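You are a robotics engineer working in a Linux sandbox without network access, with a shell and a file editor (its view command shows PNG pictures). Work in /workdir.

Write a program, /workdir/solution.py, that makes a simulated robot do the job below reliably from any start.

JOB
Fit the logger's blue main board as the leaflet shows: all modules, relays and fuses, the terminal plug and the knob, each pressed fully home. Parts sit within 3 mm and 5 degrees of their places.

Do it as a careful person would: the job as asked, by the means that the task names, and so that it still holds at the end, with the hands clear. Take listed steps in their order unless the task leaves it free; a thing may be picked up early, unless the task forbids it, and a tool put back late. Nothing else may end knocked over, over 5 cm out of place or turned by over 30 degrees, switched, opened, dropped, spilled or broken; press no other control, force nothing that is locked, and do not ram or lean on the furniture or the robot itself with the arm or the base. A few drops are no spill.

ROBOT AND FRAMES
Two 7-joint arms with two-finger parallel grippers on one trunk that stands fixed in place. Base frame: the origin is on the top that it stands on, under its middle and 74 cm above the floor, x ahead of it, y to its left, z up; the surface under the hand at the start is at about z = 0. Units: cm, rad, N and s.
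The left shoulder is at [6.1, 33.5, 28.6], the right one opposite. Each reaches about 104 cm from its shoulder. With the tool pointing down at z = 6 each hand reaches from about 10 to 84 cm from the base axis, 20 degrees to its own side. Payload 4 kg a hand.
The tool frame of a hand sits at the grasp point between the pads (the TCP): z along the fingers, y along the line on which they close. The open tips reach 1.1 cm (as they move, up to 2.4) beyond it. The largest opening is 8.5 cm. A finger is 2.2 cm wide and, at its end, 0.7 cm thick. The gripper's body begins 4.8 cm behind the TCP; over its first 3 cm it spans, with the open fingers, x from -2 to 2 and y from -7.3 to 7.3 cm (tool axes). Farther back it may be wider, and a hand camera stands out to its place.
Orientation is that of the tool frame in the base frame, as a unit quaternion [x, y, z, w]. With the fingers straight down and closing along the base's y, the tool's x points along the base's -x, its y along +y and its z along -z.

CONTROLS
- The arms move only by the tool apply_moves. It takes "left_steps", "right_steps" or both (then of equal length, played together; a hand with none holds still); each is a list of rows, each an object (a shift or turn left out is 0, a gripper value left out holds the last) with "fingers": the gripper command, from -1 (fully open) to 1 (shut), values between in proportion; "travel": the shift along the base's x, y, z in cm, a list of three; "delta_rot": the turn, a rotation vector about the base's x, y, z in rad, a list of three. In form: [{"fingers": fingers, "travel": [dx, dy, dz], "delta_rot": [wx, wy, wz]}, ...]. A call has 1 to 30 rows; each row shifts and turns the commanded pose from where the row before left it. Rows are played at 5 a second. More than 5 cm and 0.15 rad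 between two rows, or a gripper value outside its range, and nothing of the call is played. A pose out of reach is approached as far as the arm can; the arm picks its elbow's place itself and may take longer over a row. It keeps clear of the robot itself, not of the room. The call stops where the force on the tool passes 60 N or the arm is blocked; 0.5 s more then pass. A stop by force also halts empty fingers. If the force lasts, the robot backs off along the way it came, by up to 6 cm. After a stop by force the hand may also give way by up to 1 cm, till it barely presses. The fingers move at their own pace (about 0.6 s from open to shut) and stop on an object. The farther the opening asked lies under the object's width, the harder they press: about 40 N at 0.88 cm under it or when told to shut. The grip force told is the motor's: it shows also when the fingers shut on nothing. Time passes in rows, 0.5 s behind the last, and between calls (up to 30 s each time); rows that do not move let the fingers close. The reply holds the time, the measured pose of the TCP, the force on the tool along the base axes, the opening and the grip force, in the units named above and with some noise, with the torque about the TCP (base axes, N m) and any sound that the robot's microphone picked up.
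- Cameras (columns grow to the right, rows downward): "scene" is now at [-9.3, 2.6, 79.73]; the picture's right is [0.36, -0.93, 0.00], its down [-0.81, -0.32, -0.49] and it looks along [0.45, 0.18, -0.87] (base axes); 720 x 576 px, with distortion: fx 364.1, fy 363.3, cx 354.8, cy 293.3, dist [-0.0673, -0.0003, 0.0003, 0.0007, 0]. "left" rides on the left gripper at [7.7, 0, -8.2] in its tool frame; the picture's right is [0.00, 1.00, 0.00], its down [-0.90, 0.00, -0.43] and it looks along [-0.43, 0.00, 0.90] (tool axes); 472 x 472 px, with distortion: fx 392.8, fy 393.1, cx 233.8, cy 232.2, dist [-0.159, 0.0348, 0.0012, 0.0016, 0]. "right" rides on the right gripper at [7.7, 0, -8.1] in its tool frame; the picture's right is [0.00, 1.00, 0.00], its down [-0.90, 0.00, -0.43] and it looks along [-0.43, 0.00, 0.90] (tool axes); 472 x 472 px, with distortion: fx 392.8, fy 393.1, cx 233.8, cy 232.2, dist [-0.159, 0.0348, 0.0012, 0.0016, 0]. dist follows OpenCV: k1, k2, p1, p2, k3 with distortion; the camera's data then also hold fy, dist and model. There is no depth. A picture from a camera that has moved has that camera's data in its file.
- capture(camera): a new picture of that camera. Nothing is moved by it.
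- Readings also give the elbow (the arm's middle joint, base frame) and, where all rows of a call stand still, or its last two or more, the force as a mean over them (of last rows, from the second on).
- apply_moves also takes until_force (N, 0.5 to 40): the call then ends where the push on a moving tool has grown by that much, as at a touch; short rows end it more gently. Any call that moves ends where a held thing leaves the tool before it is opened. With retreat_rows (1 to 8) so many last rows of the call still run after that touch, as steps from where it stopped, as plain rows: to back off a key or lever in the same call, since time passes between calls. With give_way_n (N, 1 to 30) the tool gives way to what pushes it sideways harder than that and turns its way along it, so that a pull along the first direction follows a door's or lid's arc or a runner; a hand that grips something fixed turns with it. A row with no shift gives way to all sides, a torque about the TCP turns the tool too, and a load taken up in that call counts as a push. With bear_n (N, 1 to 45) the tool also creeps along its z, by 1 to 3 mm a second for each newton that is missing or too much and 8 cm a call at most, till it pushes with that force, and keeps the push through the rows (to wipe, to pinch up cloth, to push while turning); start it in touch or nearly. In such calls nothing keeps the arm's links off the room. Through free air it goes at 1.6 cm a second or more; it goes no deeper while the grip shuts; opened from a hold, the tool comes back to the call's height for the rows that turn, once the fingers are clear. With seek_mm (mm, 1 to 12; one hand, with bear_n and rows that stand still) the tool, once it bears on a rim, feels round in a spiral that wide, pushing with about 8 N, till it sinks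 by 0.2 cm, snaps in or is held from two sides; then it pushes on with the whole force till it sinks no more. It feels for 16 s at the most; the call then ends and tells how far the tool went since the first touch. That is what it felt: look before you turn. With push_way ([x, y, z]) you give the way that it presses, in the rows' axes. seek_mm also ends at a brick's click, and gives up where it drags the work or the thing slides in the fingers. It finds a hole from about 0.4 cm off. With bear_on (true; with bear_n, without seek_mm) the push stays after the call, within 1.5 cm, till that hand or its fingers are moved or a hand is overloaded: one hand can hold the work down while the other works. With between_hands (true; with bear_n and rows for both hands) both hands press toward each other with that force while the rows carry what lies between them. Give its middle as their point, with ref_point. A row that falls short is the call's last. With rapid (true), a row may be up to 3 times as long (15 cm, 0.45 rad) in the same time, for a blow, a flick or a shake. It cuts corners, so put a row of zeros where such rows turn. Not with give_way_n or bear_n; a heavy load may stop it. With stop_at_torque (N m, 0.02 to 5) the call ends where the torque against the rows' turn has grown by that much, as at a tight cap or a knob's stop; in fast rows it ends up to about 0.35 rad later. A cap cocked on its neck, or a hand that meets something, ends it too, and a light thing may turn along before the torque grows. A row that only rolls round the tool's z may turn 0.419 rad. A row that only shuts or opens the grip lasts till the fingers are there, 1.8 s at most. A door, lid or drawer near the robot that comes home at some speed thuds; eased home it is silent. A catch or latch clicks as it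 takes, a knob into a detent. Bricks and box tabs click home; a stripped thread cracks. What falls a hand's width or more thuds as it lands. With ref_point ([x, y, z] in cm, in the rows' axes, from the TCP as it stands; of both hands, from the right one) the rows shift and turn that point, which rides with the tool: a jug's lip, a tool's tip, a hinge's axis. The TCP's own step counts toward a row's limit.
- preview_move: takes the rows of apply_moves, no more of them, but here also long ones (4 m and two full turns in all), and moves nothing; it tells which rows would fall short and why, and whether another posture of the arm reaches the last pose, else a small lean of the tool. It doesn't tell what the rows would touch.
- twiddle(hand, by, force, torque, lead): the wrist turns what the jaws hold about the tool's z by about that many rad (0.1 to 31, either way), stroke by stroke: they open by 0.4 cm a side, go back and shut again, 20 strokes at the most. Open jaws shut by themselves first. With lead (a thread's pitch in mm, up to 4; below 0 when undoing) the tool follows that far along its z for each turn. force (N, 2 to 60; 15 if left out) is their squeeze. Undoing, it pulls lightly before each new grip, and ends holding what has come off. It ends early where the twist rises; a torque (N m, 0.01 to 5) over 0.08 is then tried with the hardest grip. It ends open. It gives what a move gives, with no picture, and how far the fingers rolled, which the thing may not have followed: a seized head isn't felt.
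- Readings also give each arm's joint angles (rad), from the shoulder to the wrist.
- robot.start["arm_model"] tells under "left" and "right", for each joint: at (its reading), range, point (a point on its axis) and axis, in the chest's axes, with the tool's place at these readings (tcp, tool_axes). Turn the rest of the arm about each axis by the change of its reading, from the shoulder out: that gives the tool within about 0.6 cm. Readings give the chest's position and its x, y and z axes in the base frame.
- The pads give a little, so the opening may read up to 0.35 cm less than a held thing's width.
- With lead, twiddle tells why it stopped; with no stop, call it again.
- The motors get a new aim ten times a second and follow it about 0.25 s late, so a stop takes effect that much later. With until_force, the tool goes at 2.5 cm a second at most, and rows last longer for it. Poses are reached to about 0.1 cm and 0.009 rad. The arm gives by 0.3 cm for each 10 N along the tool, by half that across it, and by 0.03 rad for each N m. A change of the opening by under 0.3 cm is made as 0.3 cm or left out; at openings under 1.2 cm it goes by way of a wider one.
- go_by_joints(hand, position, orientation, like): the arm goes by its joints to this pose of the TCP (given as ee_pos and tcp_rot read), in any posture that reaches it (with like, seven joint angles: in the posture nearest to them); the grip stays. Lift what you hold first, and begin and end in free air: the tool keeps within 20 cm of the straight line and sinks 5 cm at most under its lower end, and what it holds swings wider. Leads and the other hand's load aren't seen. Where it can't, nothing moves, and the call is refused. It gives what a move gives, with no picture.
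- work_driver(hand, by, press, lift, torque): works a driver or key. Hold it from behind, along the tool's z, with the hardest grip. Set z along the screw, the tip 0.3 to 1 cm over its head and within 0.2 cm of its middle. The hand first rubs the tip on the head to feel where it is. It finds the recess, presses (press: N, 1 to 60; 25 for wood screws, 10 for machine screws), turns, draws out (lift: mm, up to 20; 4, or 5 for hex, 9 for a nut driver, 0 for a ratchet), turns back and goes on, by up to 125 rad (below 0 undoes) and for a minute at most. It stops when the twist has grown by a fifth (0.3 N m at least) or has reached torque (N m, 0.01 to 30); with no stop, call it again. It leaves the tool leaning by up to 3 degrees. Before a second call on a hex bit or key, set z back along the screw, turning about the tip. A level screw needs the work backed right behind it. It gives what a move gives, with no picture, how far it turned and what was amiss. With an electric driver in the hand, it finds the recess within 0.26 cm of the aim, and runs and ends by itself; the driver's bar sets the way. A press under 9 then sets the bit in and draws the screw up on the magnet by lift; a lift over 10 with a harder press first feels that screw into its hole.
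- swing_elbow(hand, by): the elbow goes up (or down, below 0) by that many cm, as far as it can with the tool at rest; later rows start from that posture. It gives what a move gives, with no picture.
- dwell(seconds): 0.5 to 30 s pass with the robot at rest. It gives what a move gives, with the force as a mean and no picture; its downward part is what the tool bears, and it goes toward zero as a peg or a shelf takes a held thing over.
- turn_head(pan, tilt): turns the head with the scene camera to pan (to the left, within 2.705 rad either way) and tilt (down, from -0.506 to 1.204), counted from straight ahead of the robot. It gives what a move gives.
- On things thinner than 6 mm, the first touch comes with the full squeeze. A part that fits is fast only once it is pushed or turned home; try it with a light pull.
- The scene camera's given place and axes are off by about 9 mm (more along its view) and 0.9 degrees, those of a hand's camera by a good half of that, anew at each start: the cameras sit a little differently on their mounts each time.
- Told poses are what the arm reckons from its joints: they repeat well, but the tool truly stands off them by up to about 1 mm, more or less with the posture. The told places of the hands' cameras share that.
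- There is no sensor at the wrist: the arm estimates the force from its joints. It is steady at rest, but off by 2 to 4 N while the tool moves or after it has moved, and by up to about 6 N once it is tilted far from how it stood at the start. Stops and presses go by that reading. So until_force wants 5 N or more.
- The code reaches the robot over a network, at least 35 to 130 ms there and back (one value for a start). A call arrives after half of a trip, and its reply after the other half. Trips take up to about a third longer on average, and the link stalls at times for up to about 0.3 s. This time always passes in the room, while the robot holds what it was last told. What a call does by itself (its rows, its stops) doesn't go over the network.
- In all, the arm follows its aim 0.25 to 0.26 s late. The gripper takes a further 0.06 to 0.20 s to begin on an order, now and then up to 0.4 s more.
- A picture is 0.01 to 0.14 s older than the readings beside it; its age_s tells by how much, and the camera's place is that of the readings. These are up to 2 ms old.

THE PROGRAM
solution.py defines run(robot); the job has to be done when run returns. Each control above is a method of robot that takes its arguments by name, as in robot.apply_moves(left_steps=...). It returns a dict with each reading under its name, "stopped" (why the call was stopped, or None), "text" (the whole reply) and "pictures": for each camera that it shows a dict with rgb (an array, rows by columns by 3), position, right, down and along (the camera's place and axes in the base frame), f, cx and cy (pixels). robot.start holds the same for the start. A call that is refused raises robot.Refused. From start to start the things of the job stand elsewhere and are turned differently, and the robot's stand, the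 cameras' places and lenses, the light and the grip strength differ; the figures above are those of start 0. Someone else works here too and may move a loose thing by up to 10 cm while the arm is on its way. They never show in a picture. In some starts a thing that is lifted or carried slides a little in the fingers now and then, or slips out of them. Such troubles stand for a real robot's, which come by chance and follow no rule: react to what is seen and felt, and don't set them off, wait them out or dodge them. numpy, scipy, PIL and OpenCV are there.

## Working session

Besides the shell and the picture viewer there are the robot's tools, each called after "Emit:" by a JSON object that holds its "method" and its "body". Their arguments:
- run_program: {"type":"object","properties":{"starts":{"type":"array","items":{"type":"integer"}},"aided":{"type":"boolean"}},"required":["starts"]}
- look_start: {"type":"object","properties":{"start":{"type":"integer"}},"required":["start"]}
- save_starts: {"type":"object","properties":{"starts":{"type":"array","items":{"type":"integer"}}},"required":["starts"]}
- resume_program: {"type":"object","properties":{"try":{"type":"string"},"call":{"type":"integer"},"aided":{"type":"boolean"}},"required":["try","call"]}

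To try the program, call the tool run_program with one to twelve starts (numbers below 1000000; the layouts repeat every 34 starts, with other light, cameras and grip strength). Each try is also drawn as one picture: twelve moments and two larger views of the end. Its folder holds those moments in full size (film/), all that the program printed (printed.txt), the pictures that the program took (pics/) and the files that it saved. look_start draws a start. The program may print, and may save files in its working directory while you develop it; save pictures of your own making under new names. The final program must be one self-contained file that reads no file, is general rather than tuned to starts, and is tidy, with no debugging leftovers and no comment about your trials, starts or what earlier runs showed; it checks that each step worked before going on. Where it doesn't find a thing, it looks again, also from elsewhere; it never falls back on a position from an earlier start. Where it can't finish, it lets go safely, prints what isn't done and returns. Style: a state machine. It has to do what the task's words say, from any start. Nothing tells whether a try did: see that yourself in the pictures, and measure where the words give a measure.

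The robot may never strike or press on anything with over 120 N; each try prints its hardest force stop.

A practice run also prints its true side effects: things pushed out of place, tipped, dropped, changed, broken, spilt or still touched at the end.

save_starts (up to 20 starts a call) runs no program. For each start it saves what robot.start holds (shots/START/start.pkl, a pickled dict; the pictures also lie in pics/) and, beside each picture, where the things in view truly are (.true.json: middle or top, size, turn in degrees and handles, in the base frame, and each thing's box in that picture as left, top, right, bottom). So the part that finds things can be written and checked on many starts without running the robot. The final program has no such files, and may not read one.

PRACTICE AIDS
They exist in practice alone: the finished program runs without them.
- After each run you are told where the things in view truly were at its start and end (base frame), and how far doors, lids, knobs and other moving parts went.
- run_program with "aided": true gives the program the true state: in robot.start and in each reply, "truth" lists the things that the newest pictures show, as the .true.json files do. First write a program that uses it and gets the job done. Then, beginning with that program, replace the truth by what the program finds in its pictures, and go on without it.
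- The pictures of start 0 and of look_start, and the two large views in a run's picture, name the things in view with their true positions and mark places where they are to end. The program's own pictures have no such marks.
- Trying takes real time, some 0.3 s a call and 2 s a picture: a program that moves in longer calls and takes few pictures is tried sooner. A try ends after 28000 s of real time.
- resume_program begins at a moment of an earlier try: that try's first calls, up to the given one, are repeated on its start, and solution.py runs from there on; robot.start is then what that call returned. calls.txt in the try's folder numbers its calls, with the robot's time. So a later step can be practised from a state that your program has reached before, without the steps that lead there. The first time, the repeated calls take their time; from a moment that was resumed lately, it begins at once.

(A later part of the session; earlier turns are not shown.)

```bash
cd /workdir; cat src/40_arm.py; wc runs/015_start*/printed.txt
```

```text
# ---------------------------------------------------------------------------- arms and routes

FULL_OPENING = 8.5
JOINT_MARGIN = 0.07
SWIVELS = np.linspace(-1.38, 1.38, 13)
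RANDOM = np.random.default_rng(0)


def tip_reach(width):
    """How far the finger tips stand beyond the TCP at this opening."""
    return np.sqrt(5.715 ** 2 - (width / 2 - 0.6) ** 2) - 3.3


def finger_boxes(width, widest=None):
    """Pads and their backs in the tool frame; with widest, all that they sweep up to that opening."""
    inner, outer = width / 2, (widest or width) / 2
    tip, root = tip_reach(width), tip_reach(2 * outer) - 3.75
    return Boxes.of([(-x, x, side * (inner + y0), side * (outer + y1), root, tip - short)
                     for x, y0, y1, short in ((1.1, 0, 0.65, 0), (0.75, 0.65, 1.25, 0.65))
                     for side in (-1, 1)])


def body_boxes(width):
    """The rest of the gripper with its cameras, in the tool frame."""
    half, root = width / 2, tip_reach(width) - 3.75
    knuckle = 6.2 + 0.17 * width
    return Boxes.of([(-1.45, 1.45, side * (half - 0.1), side * (half + 1.6), -5.0, root) for side in (-1, 1)]
                    + [(-1.4, 1.4, -half - 3.4, half + 3.4, -5.0, root - 0.6),
                       (-2.0, 2.0, -knuckle, knuckle, -9.6, -4.8),
                       (-3.8, 3.8, -3.8, 3.8, -17.0, -9.8),
                       (-5.7, -3.0, -1.6, 1.6, -12.2, -8.1),
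                       (5.6, 10.0, -1.6, 1.6, -12.0, -8.0),
                       (3.0, 7.6, -4.7, 4.7, -17.2, -13.6)])


def hand_boxes(width, margin, finger_margin=None, widest=None):
    fingers = finger_boxes(width, widest).grown(margin if finger_margin is None else finger_margin)
    return Boxes.join([fingers, body_boxes(widest or width).grown(margin)])


def ball_chain(a, b, radius, count):
    return [(*(np.add(a, np.subtract(b, a) * k)), radius) for k in np.linspace(0, 1, count)]


MAST = Boxes.join([drum("black", 0, 0, 10.2, 0, 4.2)[1],
                   Boxes.of([(-3.5, 3.5, -3.5, 3.5, 0, 9), (-11.4, 8.4, -2.9, 2.9, 7.6, 10.9)]),
                   Boxes.of([(-2.1, 2.1, -2.1, 2.1, z, z + 11) for z in range(0, 66, 11)])
                   .moved(pose(turn(EY * -0.253), (0, 0, 10)))])
HEAD = (-14, 0, 80, 9.0)

# Balls that cover an arm: (joint, next joint, share of the way between them, radius).
LIMBS = np.array([(1, 3, 0.0, 6.2)] + [(1, 3, k, 5.2) for k in np.linspace(0.14, 0.86, 6)]
                 + [(3, 5, 0.0, 6.4)] + [(3, 5, k, 4.6) for k in np.linspace(0.17, 0.83, 5)]
                 + [(5, 7, 0.0, 5.2), (5, 7, 0.16, 4.8), (5, 7, 0.3, 4.2), (5, 7, 0.42, 4.0)])
UPPER_ARM, WRIST = slice(0, 5), slice(12, None)


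class Chain:
    """Kinematics of one arm; all methods work on many postures at once."""

    def __init__(self, model, chest):
        points = np.vstack([model["point"], model["tcp"]]) + chest
        axes, tool = np.array(model["axis"]), np.array(model["tool_axes"]).T
        for i, angle in enumerate(model["at"]):
            back = turn(-unit(axes[i]) * angle)
            points[i + 1:] = (points[i + 1:] - points[i]) @ back.T + points[i]
            axes[i + 1:], tool = axes[i + 1:] @ back.T, back @ tool
        self.points, self.axes, self.tool = points, np.round(axes), np.round(tool)
        self.low, self.high = np.array(model["range"]).T
        self.shoulder = np.r_[points[0, :2], points[1, 2]]
        self.upper, self.fore, self.hand = np.diff(points[[1, 3, 5, 7], 2])
        self.column = np.array(ball_chain(self.shoulder * (1, 1, 0), self.shoulder - 7 * EZ, 4.9, 8))

    def forward(self, q):
        """Joint places (the last is the TCP), joint axes and tool poses."""
        q = np.atleast_2d(q)
        rotation = np.tile(np.eye(3), (len(q), 1, 1))
        places, axes = np.empty((len(q), 8, 3)), np.empty((len(q), 7, 3))
        places[:, 0] = self.points[0]
        for i, axis in enumerate(self.axes):
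            k, angle = np.cross(np.eye(3), axis), q[:, i, None, None]
            axes[:, i] = rotation @ axis
            rotation = rotation @ (np.eye(3) + np.sin(angle) * k + (1 - np.cos(angle)) * (k @ k))
            places[:, i + 1] = places[:, i] + rotation @ (self.points[i + 1] - self.points[i])
        tools = np.tile(np.eye(4), (len(q), 1, 1))
        tools[:, :3, :3], tools[:, :3, 3] = rotation @ self.tool, places[:, 7]
        return places, axes, tools

    def tool_pose(self, q):
        return self.forward(q)[2][0]

    def balls(self, places):
        a, b = places[:, LIMBS[:, 0].astype(int)], places[:, LIMBS[:, 1].astype(int)]
        return a + (b - a) * LIMBS[:, 2:3]

    def elbow_lift(self, places):
        """How far the elbow stands above the line from shoulder to wrist."""
        line, upper = unit(places[:, 5] - self.shoulder), places[:, 3] - self.shoulder
        return upper[:, 2] - (upper * line).sum(1) * line[:, 2]

    def slack(self, q):
        return np.minimum(q - self.low, self.high - q).min(-1) - JOINT_MARGIN

    def refine(self, q, target, rounds=3):
        """Moves postures onto tool poses by the least change; tells which of them arrive."""
        q = np.array(q, float, ndmin=2)
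        for left in range(rounds, -1, -1):
            places, axes, tools = self.forward(q)
            swing = turn_vector(target[..., :3, :3] @ tools[:, :3, :3].transpose(0, 2, 1))
            error = np.hstack([target[..., :3, 3] - places[:, 7], 30 * swing])
            if left:
                rows = np.concatenate([np.cross(axes, places[:, 7:] - places[:, :7]), 30 * axes], 2)
                square = rows.transpose(0, 2, 1) @ rows + np.eye(6)
                q += (rows @ np.linalg.solve(square, error[:, :, None]))[:, :, 0]
        return q, (np.linalg.norm(error, axis=1) < 0.1) & (self.slack(q) > 0)

    def postures(self, target):
        """Postures that put the tool at a pose, over elbow swivels and both kinds of shoulder and wrist."""
        wrist = target[:3, 3] - target[:3, 2] * self.hand - self.shoulder
        span = np.linalg.norm(wrist)
        bend = np.arccos(np.clip((span ** 2 - self.upper ** 2 - self.fore ** 2)
                                 / (2 * self.upper * self.fore), -1, 1))
        if not 0.25 < bend < self.high[3] - JOINT_MARGIN:
            return np.empty((0, 7))
        line = wrist / span
        along = (self.upper ** 2 - self.fore ** 2 + span ** 2) / (2 * span)
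        up = unit(EZ - line * line[2])
        circle = np.outer(np.cos(SWIVELS), up) + np.outer(np.sin(SWIVELS), np.cross(line, up))
        elbow = line * along + np.sqrt(self.upper ** 2 - along ** 2) * circle
        upper, fore = unit(elbow), unit(wrist - elbow)
        hinge = unit(np.cross(upper, fore))
        shoulder_turn = np.stack([np.cross(hinge, upper), hinge, upper], 2)
        wrist_turn = np.stack([np.cross(hinge, fore), hinge, fore], 1) @ target[:3, :3] @ self.tool.T

        def angles(m, sign):
            return np.c_[np.arctan2(sign * m[:, 1, 2], sign * m[:, 0, 2]),
                         sign * np.arccos(np.clip(m[:, 2, 2], -1, 1)),
                         np.arctan2(sign * m[:, 2, 1], -sign * m[:, 2, 0])]

        q = np.vstack([np.c_[angles(shoulder_turn, a), np.full(len(SWIVELS), bend), angles(wrist_turn, b)]
                       for a in (1, -1) for b in (1, -1)]) * self.axes.sum(1)
        q, arrived = self.refine(q, target)
        return q[arrived]

    def strain(self, q):
        """How awkward postures are: low elbow, joints near their ends, twisted or straight wrist."""
        elbow = self.forward(q)[0][:, 3, 2]
        return ((self.shoulder[2] + self.upper - elbow) * 0.04 + 4 * np.maximum(0.2 - self.slack(q), 0)
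                + 0.6 * np.maximum(np.abs(q[:, 4]) - 1.6, 0) + 4 * np.maximum(0.35 - np.abs(q[:, 5]), 0)
                + 2 * np.maximum(0.6 - q[:, 3], 0))


class Space:
    """What one arm has to keep clear of: boxes for the room, balls for the rest of the robot."""

    ARM_MARGIN, BODY_MARGIN = 1.2, 0.8

    def __init__(self, chain, boxes, balls):
        self.chain, self.boxes = chain, boxes
        self.balls = np.vstack([balls, HEAD])
        self.large = boxes[boxes.corners()[:, :, 2].max(1) > 6]

    def hand_gap(self, tools, shape, enough=1.0):
        """For each tool pose, how far boxes in the tool frame stay from everything (at most enough)."""
        tools = np.reshape(tools, (-1, 4, 4))
        rotations, origins = tools[:, :3, :3], tools[:, :3, 3]
        gap = self.boxes.clearance(tools, shape, enough)
        balls = np.vstack([self.balls, self.chain.column])
        local = (balls[:, :3] - origins[:, None]) @ rotations
        which, ball = np.nonzero(np.linalg.norm(local + 8 * EZ, axis=2) < 16 + balls[:, 3])
        if len(which):
            np.minimum.at(gap, which, shape.distance(local[which, ball]).min(1) - balls[ball, 3] - self.BODY_MARGIN)
        return gap

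    def arm_gap(self, q, shape):
        """For each posture, how far the links stay from everything, and the hand from its own arm."""
        places, _, tools = self.chain.forward(q)
        middles, radii = self.chain.balls(places), LIMBS[:, 3]
        moving = middles[:, 2:]
        room = np.minimum(self.large.distance(moving.reshape(-1, 3)).min(1, initial=np.inf).reshape(len(places), -1),
                          moving[:, :, 2] - 3)
        gaps = [room - radii[2:] - self.ARM_MARGIN]
        for mine, size, theirs, other in ((middles, radii, self.balls[None, :, :3], self.balls[:, 3]),
                                          (middles[:, WRIST], radii[WRIST], self.chain.column[None, :, :3], 4.9),
                                          (middles[:, WRIST], radii[WRIST], middles[:, UPPER_ARM], radii[UPPER_ARM])):
            square = ((mine ** 2).sum(2)[:, :, None] + (theirs ** 2).sum(2)[:, None]
                      - 2 * mine @ theirs.transpose(0, 2, 1))
            gaps.append((np.sqrt(np.abs(square)) - other).min(2) - size - self.ARM_MARGIN)
        local = (middles[:, UPPER_ARM] - places[:, 7:]) @ tools[:, :3, :3]
        gaps.append(shape.distance(local.reshape(-1, 3)).min(1).reshape(len(places), -1)
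                    - radii[UPPER_ARM] - self.BODY_MARGIN)
        return np.hstack(gaps).min(1)

    def gap(self, q, shape):
        """For each posture, the least gap of hand and links (at most 1)."""
        return np.minimum(self.arm_gap(q, shape) + 0.7, self.hand_gap(self.chain.forward(q)[2], shape))

    def postures(self, tools, shape):
        """Postures at the first tool pose from which the arm can pass on to the others, with their strain."""
        first = self.chain.postures(tools[0])
        q, cost = first, np.zeros(len(first))
        for index, tool in enumerate(tools):
            if not len(q):
                break
            good = np.ones(len(q), bool)
            if index:
                after, good = self.chain.refine(q, tool)
                q, good = after, good & (np.abs(after - q).max(1) < 0.7)
            gap = self.arm_gap(q, shape)
            good &= gap > 0
            cost = np.maximum(cost, self.chain.strain(q) + 0.3 * np.maximum(3 - gap, 0))
            first, q, cost = first[good], q[good], cost[good]
        return first, cost


def between(a, b, step):
    count = int(np.ceil(np.abs(b - a).max() / step)) + 1
    return np.linspace(a, b, max(count, 2))


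class Router:
    """Finds joint waypoints from one posture to another that keep the hand between a floor and a ceiling."""

    ROOM = 0.8

    def __init__(self, space, shape, start, goal, floor, ceiling=np.inf):
        self.space, self.chain, self.shape, self.floor, self.ceiling = space, space.chain, shape, floor, ceiling
        self.ends = np.array([start, goal])
        self.wanting = np.maximum(self.ROOM + 0.1 - space.gap(self.ends, shape), 0)
        self.end_heights = shape.bottoms(self.chain.forward(self.ends)[2])

    def passable(self, q):
        """Postures need height and room all round, but near either end no more than that end has."""
        away = np.abs(q[:, None] - self.ends).max(2)
        needed = self.ROOM - (self.wanting * (1.3 - away / (0.2 + 0.1 * self.wanting)).clip(0, 1)).max(1)
        floor = np.minimum(self.floor, (self.end_heights - 1 + 5 * away).min(1))
        places, _, tools = self.chain.forward(q)
        heights, upright = self.shape.bottoms(tools), (self.chain.elbow_lift(places) > 1) | (away.min(1) < 0.3)
        return (self.space.gap(q, self.shape) > needed) & (floor < heights) & (heights < self.ceiling) & upright

    def clear(self, a, b):
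        line = between(a, b, 0.03)[1:]
        return self.passable(line[len(line) // 2 % 6::6]).all() and self.passable(line).all() \
            if len(line) > 6 else self.passable(line).all()

    def route(self, patience=400):
        """The waypoints after the start, or None."""
        start, goal = self.ends
        path = [start, goal] if self.clear(start, goal) else self.arch(start, goal) or self.grow(start, goal, patience)
        return path and self.shorten(path)[1:]

    def arch(self, start, goal):
        """Lets the tool travel straight, rising on the way only as far as it has to."""
        line = between(start, goal, 0.2)
        line = np.linspace(start, goal, max(len(line), 7))
        share = np.linspace(0, 1, len(line))[:, None]
        tools = self.chain.forward(line)[2]
        straight = tools[0, :3, 3] + share * (tools[-1, :3, 3] - tools[0, :3, 3])
        for height in (0, 2, 5, 10, 20, 32):
            tools[:, :3, 3] = straight + height * EZ * np.minimum(4 * np.minimum(share, 1 - share), 1)
            q, arrived = self.chain.refine(line, tools, 6)
            path = [start, *q[1:-1][arrived[1:-1]], goal]
            if self.passable(np.array(path[1:])).all() and all(self.clear(*leg) for leg in zip(path, path[1:])):
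                return path
        return None

    def grow(self, start, goal, patience):
        """Two random trees that grow toward each other."""
        trees = [([start], [None]), ([goal], [None])]
        for round_ in range(patience):
            spread = 0.3 + 1.2 * round_ / patience
            aim = start + RANDOM.random(7) * (goal - start) + RANDOM.normal(0, spread, 7)
            aim = np.clip(aim, self.chain.low + 2 * JOINT_MARGIN, self.chain.high - 2 * JOINT_MARGIN)
            tip = self.extend(trees[round_ % 2], aim, 0.6)
            if tip is not None:
                other = self.extend(trees[1 - round_ % 2], tip, np.inf)
                if other is not None and np.allclose(tip, other):
                    return self.branch(trees[0])[::-1] + self.branch(trees[1])[1:]
        return None

    def extend(self, tree, aim, longest):
        nodes, parents = tree
        nearest = int(np.linalg.norm(np.array(nodes) - aim, axis=1).argmin())
        way = aim - nodes[nearest]
        line = between(nodes[nearest], nodes[nearest] + way * min(1, longest / max(np.abs(way).max(), 1e-9)), 0.04)[1:]
        done = 0
        while done < len(line):
            good = np.logical_and.accumulate(self.passable(line[done:done + 16]))
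            done += good.sum()
            if not good.all():
                break
        if done < min(3, len(line)):
            return None
        nodes.append(line[done - 1])
        parents.append(nearest)
        return nodes[-1]

    @staticmethod
    def branch(tree):
        nodes, parents = tree
        index, out = len(nodes) - 1, []
        while index is not None:
            out.append(nodes[index])
            index = parents[index]
        return out

    def shorten(self, path):
        out, at = [path[0]], 0
        while at < len(path) - 1:
            at = next((k for k in range(len(path) - 1, at + 1, -1) if self.clear(path[at], path[k])), at + 1)
            out.append(path[at])
        return out


def arm_balls(chain, q):
    """Balls that cover a whole arm with its hand."""
    places, _, tools = chain.forward(q)
    return np.vstack([np.c_[chain.balls(places)[0], LIMBS[:, 3]], chain.column,
                      [(*carry(tools[0], (2, 0, -10)), 10.5), (*carry(tools[0], (0, 0, -2)), 7.0)]])


def parked(space):
    """A posture high up and out of the other arm's way, or None."""
    chain = space.chain
    q = np.array([(swing, lean, 0, bend, 0, 1.5, 0) for swing in np.linspace(-1.2, 1.2, 13)
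                  for lean in (0.12, 0.3) for bend in (0.5, 0.8)])
    tools, shape = chain.forward(q)[2], hand_boxes(FULL_OPENING, 3.0)
    outward = (tools[:, 1, 3] - chain.shoulder[1]) * np.sign(chain.shoulder[1])
    cost = np.abs(outward - 25) + 30 * q[:, 1] - 5 * q[:, 3] + 10 * np.maximum(2 - space.arm_gap(q, shape), 0)
    good = space.gap(q, shape) > 0.7
    return q[good][cost[good].argmin()] if good.any() else None
  1151  15840  84507 runs/015_start0/printed.txt
  1602  21929 119336 runs/015_start1/printed.txt
  2753  37769 203843 total
```

```bash
cd /workdir; grep -n "" runs/015_start0/printed.txt | sed -n 1,200p | cut -c1-200
```

```text
1:[survey] step None #0 pic 0 t 0 real 0 (robot 0)
2:   board ('(42.63 26.78 0.00 y-145.7 t0.0)', 'g786.7 q0.84 s0.75 n1398 sc0.79', ' TRUE d[1.73 0.18 0.05] y-145 t0')
3:   leaflet (53.00 1.00 0.00 y-138.3 t0.0)
4:   board ('(42.61 26.89 0.00 y-145.8 t0.0)', 'g790.0 q0.84 s0.73 n1364 sc0.79', ' TRUE d[1.71 0.29 0.05] y-145 t0')
5:   leaflet (53.00 1.50 0.00 y-137.2 t0.0)
6:[calibrate] step None #18 pic 18 t 34 real 19 (robot 14)
7:   calib sup 0.68 [-0.02  0.03 -0.18 -0.1   0.44  0.28] (41.08 26.50 -0.00 y-145.1 t0.0)
8:   calib sup 0.87 [ 0.03  0.05 -0.09 -0.21  0.19  0.68] (40.97 26.59 -0.00 y-145.6 t0.0)
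9:   calib sup 0.90 [-0.09  0.03 -0.08 -0.29  0.39  0.25] (40.98 26.60 0.00 y-145.1 t0.0)
10:   calib sup 0.82 [-0.07  0.04 -0.08 -0.32  0.33  0.31] (41.00 26.60 0.01 y-145.2 t0.0)
11:   calib sup 0.92 [-0.03 -0.    0.19  0.2   0.5   0.14] (41.25 26.22 0.00 y-145.2 t0.0)
12:   calib sup 0.72 [-0.3  -0.42  0.07  0.22  0.57  0.08] (41.00 26.65 0.00 y-145.2 t0.0)
13:   calib sup 0.79 [-0.32 -0.39  0.06  0.19  0.62  0.18] (40.98 26.62 0.00 y-145.3 t0.0)
14:   calib sup 0.88 [-0.3  -0.37  0.06  0.22  0.58  0.25] (40.97 26.61 0.00 y-145.4 t0.0)
15:   calib sup 0.81 [-0.38  0.4  -0.23 -0.6   0.03 -0.49] (40.97 26.61 0.00 y-145.4 t0.0)
16:[take_stock] step None #53 pic 53 t 112 real 58 (robot 42)
17:   + stand (59.45 48.75 -0.00 y45.1 t0.0) TRUE d[ 0.05 -0.05 -0.  ] y-135 t0 pic 56
18:   + display (41.25 56.56 -0.00 y69.9 t0.0) TRUE d[ 0.05 -0.04  0.03] y70 t0 pic 58
19:   + controller (37.20 46.48 -0.00 y-58.5 t0.0) TRUE d[ 0.1  -0.02 -0.03] y-58 t0 pic 58
20:   + relay (17.59 15.96 1.08 y158.1 t90.0) TRUE d[ 0.12 -0.04 -0.02] y158 t90 pic 61
21:   + shunt (6.79 23.51 -0.00 y62.1 t0.0) TRUE d[ 0.09 -0.09 -0.03] y62 t0 pic 61
22:   + plug (22.77 21.56 0.74 y40.5 t90.0) TRUE d[ 0.02 -0.01 -0.06] y40 t90 pic 61
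23:   + knob (18.28 29.70 0.00 y-123.9 t0.0) TRUE d[-0.02 -0.1  -0.06] y-160 t0 pic 61
24:   + relay (29.18 36.02 1.08 y-172.7 t90.0) TRUE d[ 0.03 -0.06 -0.02] y-173 t90 pic 63
25:   + driver (31.35 4.74 0.00 y143.7 t0.0) TRUE d[ 0.05 -0.06 -0.06] y144 t0 pic 65
26:[next_step] step None #76 pic 76 t 175 real 105 (robot 63)
27:[find] step 0 #76 pic 76 t 175 real 105 (robot 63)
28:[inspect] step 0 #76 pic 76 t 175 real 105 (robot 63)
29:   measure display (41.52 54.07 -7.38 y71.1 t22.9) g24.4 q-0.46 s0.23 n298 sc-0.21 lead 2.43 TRUE d[-7.23  1.31 -7.42] y70 t0 pic 82
30:  !! SETBACK in inspect step 0 #82: it can't be made out
31:[recover] step 0 #82 pic 82 t 185 real 112 (robot 68)
32:[find] step 0 #84 pic 84 t 188 real 114 (robot 69)
33:   + display (48.63 52.54 -0.00 y-109.7 t0.0) TRUE d[0.13 0.04 0.03] y70 t0 pic 87
34:[inspect] step 0 #87 pic 87 t 193 real 121 (robot 71)
35:   + blue fuse (49.86 40.53 0.19 y106.6 t88.4) TRUE d[0.07 0.   0.01] y107 t88 pic 89
36:   measure display (48.62 52.51 -0.04 y70.2 t0.4) g103.8 q0.68 s0.78 n924 sc0.73 lead 5.78 TRUE d[ 0.12  0.01 -0.01] y70 t0 pic 92
37:   settle table (48.62 52.51 -0.03 y70.3 t0.0)  TRUE d[0.12 0.01 0.01] y70 t0
38:[plan] step 0 #92 pic 92 t 209 real 128 (robot 77)
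39:   plan left w2.36 0>0 board (48.23 27.01 2.00 y-145.4 t0.0) cost 1.8
40:[pick] step 0 #93 pic 93 t 209 real 130 (robot 78)
41:   confirm True (48.57 52.48 -0.09 y70.2 t0.0)  TRUE d[ 0.07 -0.02 -0.06] y70 t0 pic 98
42:     #102 shut w 2.40 F [1.0, 0.0, 1.5]
43:   held [-0.02  0.07 -0.01 -0.18  0.56 -0.22] sup 0.85 n 245 pic 104
44:[carry] step 0 #104 pic 104 t 225 real 137 (robot 84)
45:[line_up] step 0 #108 pic 104 t 237 real 143 (robot 90)
46:   held [-0.08 -0.09 -0.05 -0.1  -0.08 -0.19] sup 0.82 n 233 pic 109
47:   follow_board [ 0.04 -0.06  0.09 -0.06  0.14  0.18] sup 0.78
48:     #110 rel [ 0.12 -0.02  1.44 -0.06 -0.13  0.1 ] F [0.0, 0.5, 0.9] w 2.4 10N
49:   held [-0.12 -0.09 -0.07 -0.15 -0.08 -0.1 ] sup 0.79 n 221 pic 111
50:   follow_board [0.01 0.04 0.05 0.15 0.08 0.  ] sup 0.74
51:     #112 rel [ 0.06  0.03  1.03  0.09 -0.04 -0.02] F [-0.2, 1.0, 1.4] w 2.4 7N
52:[insert] step 0 #112 pic 111 t 240 real 145 (robot 93)
53:     #113 apply_moves STOP stopped in row 11 (left hand): FORCE
54:     #113 rel [ 0.01  0.02  0.56  0.09 -0.04 -0.02] F [1.5, 0.4, 3.5] w 2.4 7N
55:   rim
56:     #114 rel [ 0.01  0.03  0.84  0.09 -0.04 -0.02] F [0.2, 1.0, 1.4] w 2.4 
57:     #115 rel [ 0.02  0.03  0.72  0.12  0.07 -0.13] F [-0.2, 2.3, 6.5] w 2.4 
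58:     #116 rel [ 0.03  0.03  0.71  0.12  0.07 -0.02] F [0.8, 2.6, 5.1] w 2.4 
59:     #117 rel [ 0.05  0.04  0.7   0.09 -0.04 -0.02] F [0.2, 3.9, 5.5] w 2.4 
60:     #118 rel [ 0.04  0.03  0.69 -0.06 -0.11 -0.02] F [-1.4, 3.5, 6.4] w 2.4 
61:     #119 rel [ 0.03  0.03  0.68  0.02 -0.26 -0.13] F [-2.1, 1.6, 6.5] w 2.4 
62:     #120 rel [ 0.03  0.03  0.68  0.02 -0.26 -0.13] F [-2.1, 1.6, 6.6] w 2.4 
63:     #121 rel [ 0.04  0.03  0.67  0.2  -0.07 -0.13] F [0.2, 0.4, 5.5] w 2.4 
64:     #122 rel [ 0.03  0.02  0.67  0.2  -0.07 -0.13] F [0.2, 0.3, 5.7] w 2.4 
65:     #123 rel [0.04 0.03 0.67 0.23 0.03 0.01] F [1.9, 0.9, 5.0] w 2.4 
66:     #124 rel [ 0.04  0.03  0.67  0.16  0.18 -0.02] F [2.5, 2.8, 4.9] w 2.4 
67:     #125 rel [ 0.08  0.04  0.67 -0.02 -0.01  0.01] F [0.2, 3.5, 6.0] w 2.4 
68:     #126 rel [ 0.08  0.01  0.65 -0.27 -0.05  0.12] F [-2.3, 4.3, 6.7] w 2.4 
69:     #127 rel [ 0.08  0.03  0.65 -0.23 -0.3  -0.02] F [-3.4, 3.8, 7.0] w 2.4 
70:     #128 rel [ 0.07  0.02  0.63 -0.12 -0.33 -0.02] F [-2.8, 2.5, 6.7] w 2.4 
71:     #129 rel [ 0.04  0.03  0.62 -0.12 -0.33 -0.13] F [-4.0, 1.8, 7.3] w 2.4 
72:     #130 rel [ 0.03  0.02  0.62 -0.12 -0.33 -0.13] F [-3.8, 0.2, 7.4] w 2.4 
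73:     #131 rel [ 0.03  0.02  0.62  0.02 -0.26 -0.13] F [-1.7, -0.7, 6.0] w 2.4 
74:     #132 rel [ 0.04  0.02  0.62  0.24 -0.33 -0.13] F [-0.8, -2.1, 5.7] w 2.4 
75:     #133 rel [ 0.04  0.02  0.62  0.31 -0.11 -0.13] F [0.9, -1.6, 4.9] w 2.4 
76:     #134 rel [ 0.04  0.01  0.63  0.34  0.   -0.13] F [1.5, 0.3, 4.8] w 2.4 
77:     #135 rel [ 0.04  0.01  0.63  0.3   0.25 -0.02] F [2.7, 1.0, 4.1] w 2.4 
78:[line_up] step 0 #135 pic 111 t 261 real 158 (robot 105)
79:     #136 rel [ 0.2  -0.11  1.73  0.09 -0.04 -0.02] F [0.3, -0.4, 0.0] w 2.4 
80:   held [-0.05  0.    0.04 -0.12 -0.87 -0.01] sup 0.82 n 229 pic 137
81:   follow_board [ 0.   -0.02 -0.04  0.01  0.08  0.02] sup 0.72
82:     #138 rel [ 0.03  0.07  1.46 -0.18 -0.12  0.  ] F [0.9, -0.1, 1.6] w 2.4 10N
83:   held [-0.04  0.02  0.05 -0.04 -1.09  0.06] sup 0.80 n 224 pic 139
84:   follow_board [-0.03  0.02  0.01 -0.01  0.03 -0.  ] sup 0.74
85:     #140 rel [ 0.05  0.03  1.03 -0.08  0.12 -0.07] F [0.7, 0.9, 2.1] w 2.4 7N
86:[insert] step 0 #140 pic 139 t 264 real 160 (robot 107)
87:     #141 apply_moves STOP stopped in row 12 (left hand): FORCE
88:     #141 rel [-0.03  0.01  0.57  0.06  0.2  -0.06] F [0.9, 1.3, 1.8] w 2.4 7N
89:   rim
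90:     #142 rel [ 0.06 -0.01  0.93  0.02  0.09 -0.06] F [0.0, 0.4, 2.2] w 2.4 
91:     #143 rel [ 0.07  0.02  0.79  0.03  0.09 -0.21] F [-1.6, 0.6, 7.3] w 2.4 
92:     #144 rel [ 0.06  0.02  0.79 -0.02  0.34 -0.06] F [-0.1, 1.0, 5.4] w 2.4 
93:     #145 rel [ 0.06  0.02  0.78 -0.08  0.12 -0.07] F [-1.8, 1.9, 6.3] w 2.4 
94:     #146 rel [ 0.06  0.02  0.78 -0.08  0.12 -0.07] F [-1.8, 1.9, 6.3] w 2.4 
95:     #147 rel [ 0.06  0.02  0.78 -0.23  0.05 -0.07] F [-3.2, 1.3, 6.9] w 2.4 
96:     #148 rel [ 0.06  0.02  0.78 -0.12  0.02 -0.21] F [-2.6, 0.0, 6.6] w 2.4 
97:     #149 rel [ 0.07  0.01  0.78 -0.01 -0.02 -0.21] F [-1.9, -1.4, 6.2] w 2.4 
98:     #150 rel [ 0.07  0.01  0.77  0.03  0.09 -0.21] F [-0.7, -0.7, 5.7] w 2.4 
99:     #151 rel [ 0.06  0.02  0.77  0.09  0.31 -0.06] F [-0.2, 1.1, 5.6] w 2.4 
100:     #152 rel [ 0.06  0.01  0.77  0.02  0.45 -0.06] F [0.8, 1.8, 5.1] w 2.4 
101:     #153 rel [ 0.07  0.02  0.77 -0.16  0.27  0.04] F [-0.5, 2.3, 5.8] w 2.4 
102:     #154 rel [ 0.06  0.02  0.77 -0.16  0.27  0.04] F [-1.1, 3.6, 6.1] w 2.4 
103:     #155 rel [ 0.06  0.02  0.77 -0.34  0.08  0.04] F [-2.4, 3.0, 6.6] w 2.4 
104:     #156 rel [ 0.06  0.02  0.77 -0.37 -0.03 -0.07] F [-3.9, 2.4, 7.1] w 2.4 
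105:     #157 rel [ 0.06  0.02  0.77 -0.26 -0.06 -0.21] F [-4.7, 0.7, 7.2] w 2.4 
106:     #158 rel [ 0.07  0.02  0.76 -0.18 -0.2  -0.21] F [-3.9, -0.8, 7.0] w 2.4 
107:     #159 rel [ 0.07  0.02  0.76 -0.08 -0.24 -0.21] F [-3.2, -2.2, 6.5] w 2.4 
108:     #160 rel [ 0.06  0.01  0.76  0.13  0.06 -0.21] F [-1.2, -2.9, 5.8] w 2.4 
109:     #161 rel [ 0.06  0.01  0.76  0.17  0.17 -0.21] F [-0.2, -2.3, 5.2] w 2.4 
110:     #162 rel [ 0.07  0.01  0.76  0.2   0.27 -0.06] F [0.3, -0.4, 5.1] w 2.4 
111:     #163 rel [0.06 0.01 0.77 0.02 0.45 0.05] F [1.0, 1.4, 5.0] w 2.4 
112:  !! SETBACK in insert step 0 #163: the part does not go into its socket
113:[recover] step 0 #163 pic 139 t 284 real 171 (robot 117)
114:[carry] step 0 #165 pic 165 t 286 real 172 (robot 119)
115:[set_down] step 0 #166 pic 165 t 289 real 174 (robot 120)
116:   held [-0.06 -0.03  0.05 -0.12 -0.7  -0.19] sup 0.73 n 205 pic 167
117:   + red fuse (64.09 33.25 0.19 y-10.6 t88.4) TRUE d[0.12 0.01 0.01] y-11 t88 pic 167
118:     #168 rel [-0.05  0.04  1.74  0.07  0.11  0.06] F [0.4, 0.8, 0.1] w 2.4 8N
119:     #169 rel [-0.04  0.05  0.2   0.07  0.11  0.06] F [-0.3, 0.6, 1.2] w 2.4 8N
120:     #170 apply_moves STOP stopped in row 6 (left hand): FORCE
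121:     #170 rel [-0.06  0.06  0.19  0.12  0.22  0.06] F [-0.4, 0.7, 2.2] w 2.4 5N
122:[inspect] step 0 #172 pic 167 t 300 real 180 (robot 125)
123:   measure display (68.05 34.97 -0.05 y-135.1 t0.3) g105.6 q0.71 s0.73 n982 sc0.72 lead 11.24 TRUE d[ 0.05 -0.02 -0.02] y-135 t0 pic 180
124:   settle table (68.04 34.98 -0.04 y-135.0 t0.1)  TRUE d[ 0.04 -0.02 -0.01] y-135 t0
125:[plan] step 0 #180 pic 180 t 312 real 186 (robot 129)
126:   plan left w2.36 5l>5l board (48.27 27.01 2.08 y-145.2 t0.3) cost 2.2
127:[pick] step 0 #181 pic 181 t 312 real 188 (robot 130)
128:   confirm True (68.07 34.99 -0.06 y-135.0 t0.1)  TRUE d[ 0.07 -0.01 -0.03] y-135 t0 pic 186
129:     #190 shut w 2.40 F [0.4, 1.3, 1.2]
130:   held [-0.06 -0.11  0.01  0.28  0.25 -0.35] sup 0.77 n 232 pic 192
131:[carry] step 0 #192 pic 192 t 329 real 194 (robot 136)
132:[line_up] step 0 #193 pic 192 t 332 real 196 (robot 137)
133:   held [-0.03 -0.06  0.01  0.3   0.33 -0.28] sup 0.74 n 221 pic 194
134:   follow_board [-0.02 -0.04 -0.01 -0.19 -0.05 -0.01] sup 0.79
135:     #195 rel [-0.04 -0.01  1.45  0.08  0.02  0.17] F [0.2, 0.0, 1.2] w 2.4 10N
136:   held [-0.01 -0.09 -0.    0.41 -0.06 -0.34] sup 0.80 n 241 pic 196
137:   follow_board [ 0.03  0.02  0.    0.08 -0.    0.03] sup 0.76
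138:     #197 rel [-0.03  0.05  1.05 -0.23 -0.08  0.21] F [0.4, -0.1, 1.3] w 2.4 7N
139:[insert] step 0 #197 pic 196 t 335 real 199 (robot 139)
140:     #198 apply_moves STOP stopped in row 12 (left hand): FORCE
141:     #198 rel [-0.03  0.01  0.6  -0.23 -0.08  0.21] F [0.2, -0.1, 2.1] w 2.4 7N
142:   rim
143:     #199 rel [ 0.06 -0.    0.78 -0.23 -0.08  0.21] F [0.5, -0.2, 0.4] w 2.4 
144:     #200 rel [ 0.    0.01  0.73 -0.09 -0.01  0.2 ] F [-2.0, 0.5, 7.0] w 2.4 
145:     #201 rel [ 0.03  0.    0.69 -0.16  0.14  0.21] F [-0.6, 1.1, 6.2] w 2.4 
146:     #202 rel [ 0.03  0.01  0.7  -0.3   0.06  0.21] F [-1.4, 1.8, 5.5] w 2.4 
147:     #203 rel [ 0.03  0.01  0.7  -0.3   0.06  0.21] F [-1.4, 1.8, 5.5] w 2.4 
148:     #204 rel [ 0.05  0.01  0.7  -0.26 -0.19  0.21] F [-2.7, 1.2, 5.9] w 2.4 
149:     #205 rel [ 0.04  0.    0.7  -0.27 -0.19  0.1 ] F [-2.2, 0.0, 5.6] w 2.4 
150:     #206 rel [ 0.03  0.    0.7  -0.13 -0.11  0.1 ] F [-1.6, -1.3, 5.2] w 2.4 
151:     #207 rel [ 0.03  0.    0.69  0.12 -0.07 -0.03] F [-0.2, -0.6, 4.6] w 2.4 
152:     #208 rel [ 0.03 -0.    0.68 -0.06  0.1   0.09] F [0.6, 1.1, 4.4] w 2.4 
153:     #209 rel [ 0.07  0.01  0.67 -0.06  0.1   0.09] F [1.6, 1.6, 3.8] w 2.4 
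154:     #210 rel [ 0.07  0.02  0.66 -0.09 -0.01  0.09] F [0.0, 2.4, 5.0] w 2.4 
155:     #211 rel [ 0.07  0.03  0.65 -0.26 -0.19  0.21] F [-1.9, 3.2, 5.9] w 2.4 
156:     #212 rel [ 0.06  0.02  0.65 -0.41 -0.26  0.22] F [-3.3, 2.6, 6.4] w 2.4 
157:     #213 rel [ 0.06  0.02  0.65 -0.33 -0.41  0.21] F [-4.2, 0.8, 6.5] w 2.4 
158:     #214 rel [ 0.06  0.02  0.65 -0.33 -0.41  0.21] F [-4.3, 0.7, 6.6] w 2.4 
159:     #215 rel [ 0.06  0.01  0.64 -0.22 -0.44  0.21] F [-3.8, -0.7, 6.2] w 2.4 
160:     #216 rel [ 0.06  0.02  0.64 -0.12 -0.47  0.1 ] F [-3.2, -2.1, 5.9] w 2.4 
161:     #217 rel [ 0.06  0.01  0.64  0.05 -0.29 -0.02] F [-1.5, -2.7, 5.0] w 2.4 
162:     #218 rel [ 0.07  0.01  0.64  0.2  -0.22  0.08] F [-0.3, -2.2, 4.6] w 2.4 
163:     #219 rel [ 0.06  0.02  0.63  0.23 -0.11  0.08] F [0.5, -0.3, 4.3] w 2.4 
164:     #220 rel [ 0.06  0.02  0.63  0.23 -0.11  0.08] F [0.5, -0.3, 4.3] w 2.4 
165:[line_up] step 0 #220 pic 196 t 356 real 209 (robot 150)
166:     #221 rel [ 0.21 -0.09  1.7  -0.02 -0.15  0.09] F [1.0, -0.3, -0.2] w 2.4 
167:   held [-0.07 -0.01  0.04  0.13 -0.52  0.15] sup 0.82 n 249 pic 222
168:   follow_board [-0.01 -0.01  0.01  0.04 -0.01 -0.04] sup 0.77
169:     #223 rel [ 0.06  0.04  1.52  0.07 -0.24  0.08] F [0.7, -0.2, 0.0] w 2.4 10N
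170:   held [-0.09  0.02  0.04  0.05 -0.27  0.23] sup 0.81 n 241 pic 224
171:   follow_board [ 0.02  0.03 -0.    0.02  0.    0.01] sup 0.76
172:     #225 rel [ 0.02  0.04  0.99 -0.05  0.12 -0.11] F [0.0, -0.3, -0.2] w 2.4 7N
173:[insert] step 0 #225 pic 224 t 359 real 212 (robot 152)
174:     #226 apply_moves STOP stopped in row 11 (left hand): FORCE
175:     #226 rel [-0.04  0.01  0.6  -0.05  0.12 -0.11] F [-0.7, 0.3, 1.4] w 2.4 7N
176:   rim
177:     #227 rel [ 0.08  0.    0.82 -0.05  0.12 -0.11] F [-0.7, 0.5, 0.2] w 2.4 
178:     #228 rel [ 0.01  0.01  0.75  0.1   0.19 -0.12] F [-2.7, 1.1, 6.4] w 2.4 
179:     #229 rel [ 0.04  0.01  0.72  0.13  0.3  -0.12] F [-1.5, 1.4, 5.7] w 2.4 
180:     #230 rel [ 0.05  0.01  0.72 -0.05  0.12 -0.11] F [-3.2, 2.2, 7.0] w 2.4 
181:     #231 rel [ 0.05  0.01  0.72 -0.05  0.12 -0.11] F [-3.1, 2.2, 7.0] w 2.4 
182:     #232 rel [ 0.05  0.01  0.72 -0.05  0.12 -0.11] F [-4.5, 1.5, 7.5] w 2.4 
183:     #233 rel [ 0.04  0.01  0.72  0.06  0.08 -0.12] F [-3.9, 0.3, 7.2] w 2.4 
184:     #234 rel [ 0.04  0.01  0.72  0.06  0.08 -0.12] F [-3.9, 0.2, 7.1] w 2.4 
185:     #235 rel [ 0.05  0.01  0.71  0.21  0.16 -0.12] F [-1.8, -0.4, 6.2] w 2.4 
186:     #236 rel [ 0.05  0.01  0.71  0.21  0.16 -0.12] F [-2.5, 0.8, 6.7] w 2.4 
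187:     #237 rel [ 0.07 -0.01  0.67 -0.08  0.37 -0.  ] F [-0.1, 3.1, 4.6] w 2.4 
188:     #238 rel [ 0.08  0.    0.67 -0.04  0.11 -0.  ] F [-0.7, 2.7, 4.0] w 2.4 
189:     #239 rel [ 0.08 -0.    0.66 -0.29  0.07  0.01] F [-2.1, 3.0, 5.1] w 2.4 
190:     #240 rel [ 0.08  0.    0.66 -0.37 -0.14 -0.1 ] F [-3.4, 2.4, 5.5] w 2.4 
191:     #241 rel [ 0.03 -0.01  0.64 -0.4  -0.25 -0.1 ] F [-4.3, 2.0, 5.8] w 2.4 
192:     #242 rel [ 0.03 -0.02  0.64 -0.4  -0.25 -0.1 ] F [-4.3, 0.4, 5.9] w 2.4 
193:     #243 rel [ 0.02 -0.    0.64 -0.15 -0.21 -0.11] F [-3.7, -1.0, 5.6] w 2.4 
194:     #244 rel [ 0.03 -0.01  0.64 -0.04 -0.24 -0.11] F [-3.1, -2.3, 5.2] w 2.4 
195:     #245 rel [ 0.03 -0.01  0.64  0.1  -0.17 -0.12] F [-2.0, -1.7, 4.7] w 2.4 
196:     #246 rel [ 0.03 -0.01  0.64  0.17  0.05 -0.12] F [-0.7, -0.9, 4.2] w 2.4 
197:     #247 rel [ 0.03 -0.01  0.64  0.21  0.16 -0.12] F [0.6, -0.1, 3.7] w 2.4 
198:     #248 rel [ 0.03 -0.01  0.64  0.1   0.19 -0.12] F [0.0, 1.2, 4.0] w 2.4 
199:  !! SETBACK in insert step 0 #248: the part does not go into its socket
200:[recover] step 0 #248 pic 224 t 379 real 222 (robot 163)
```

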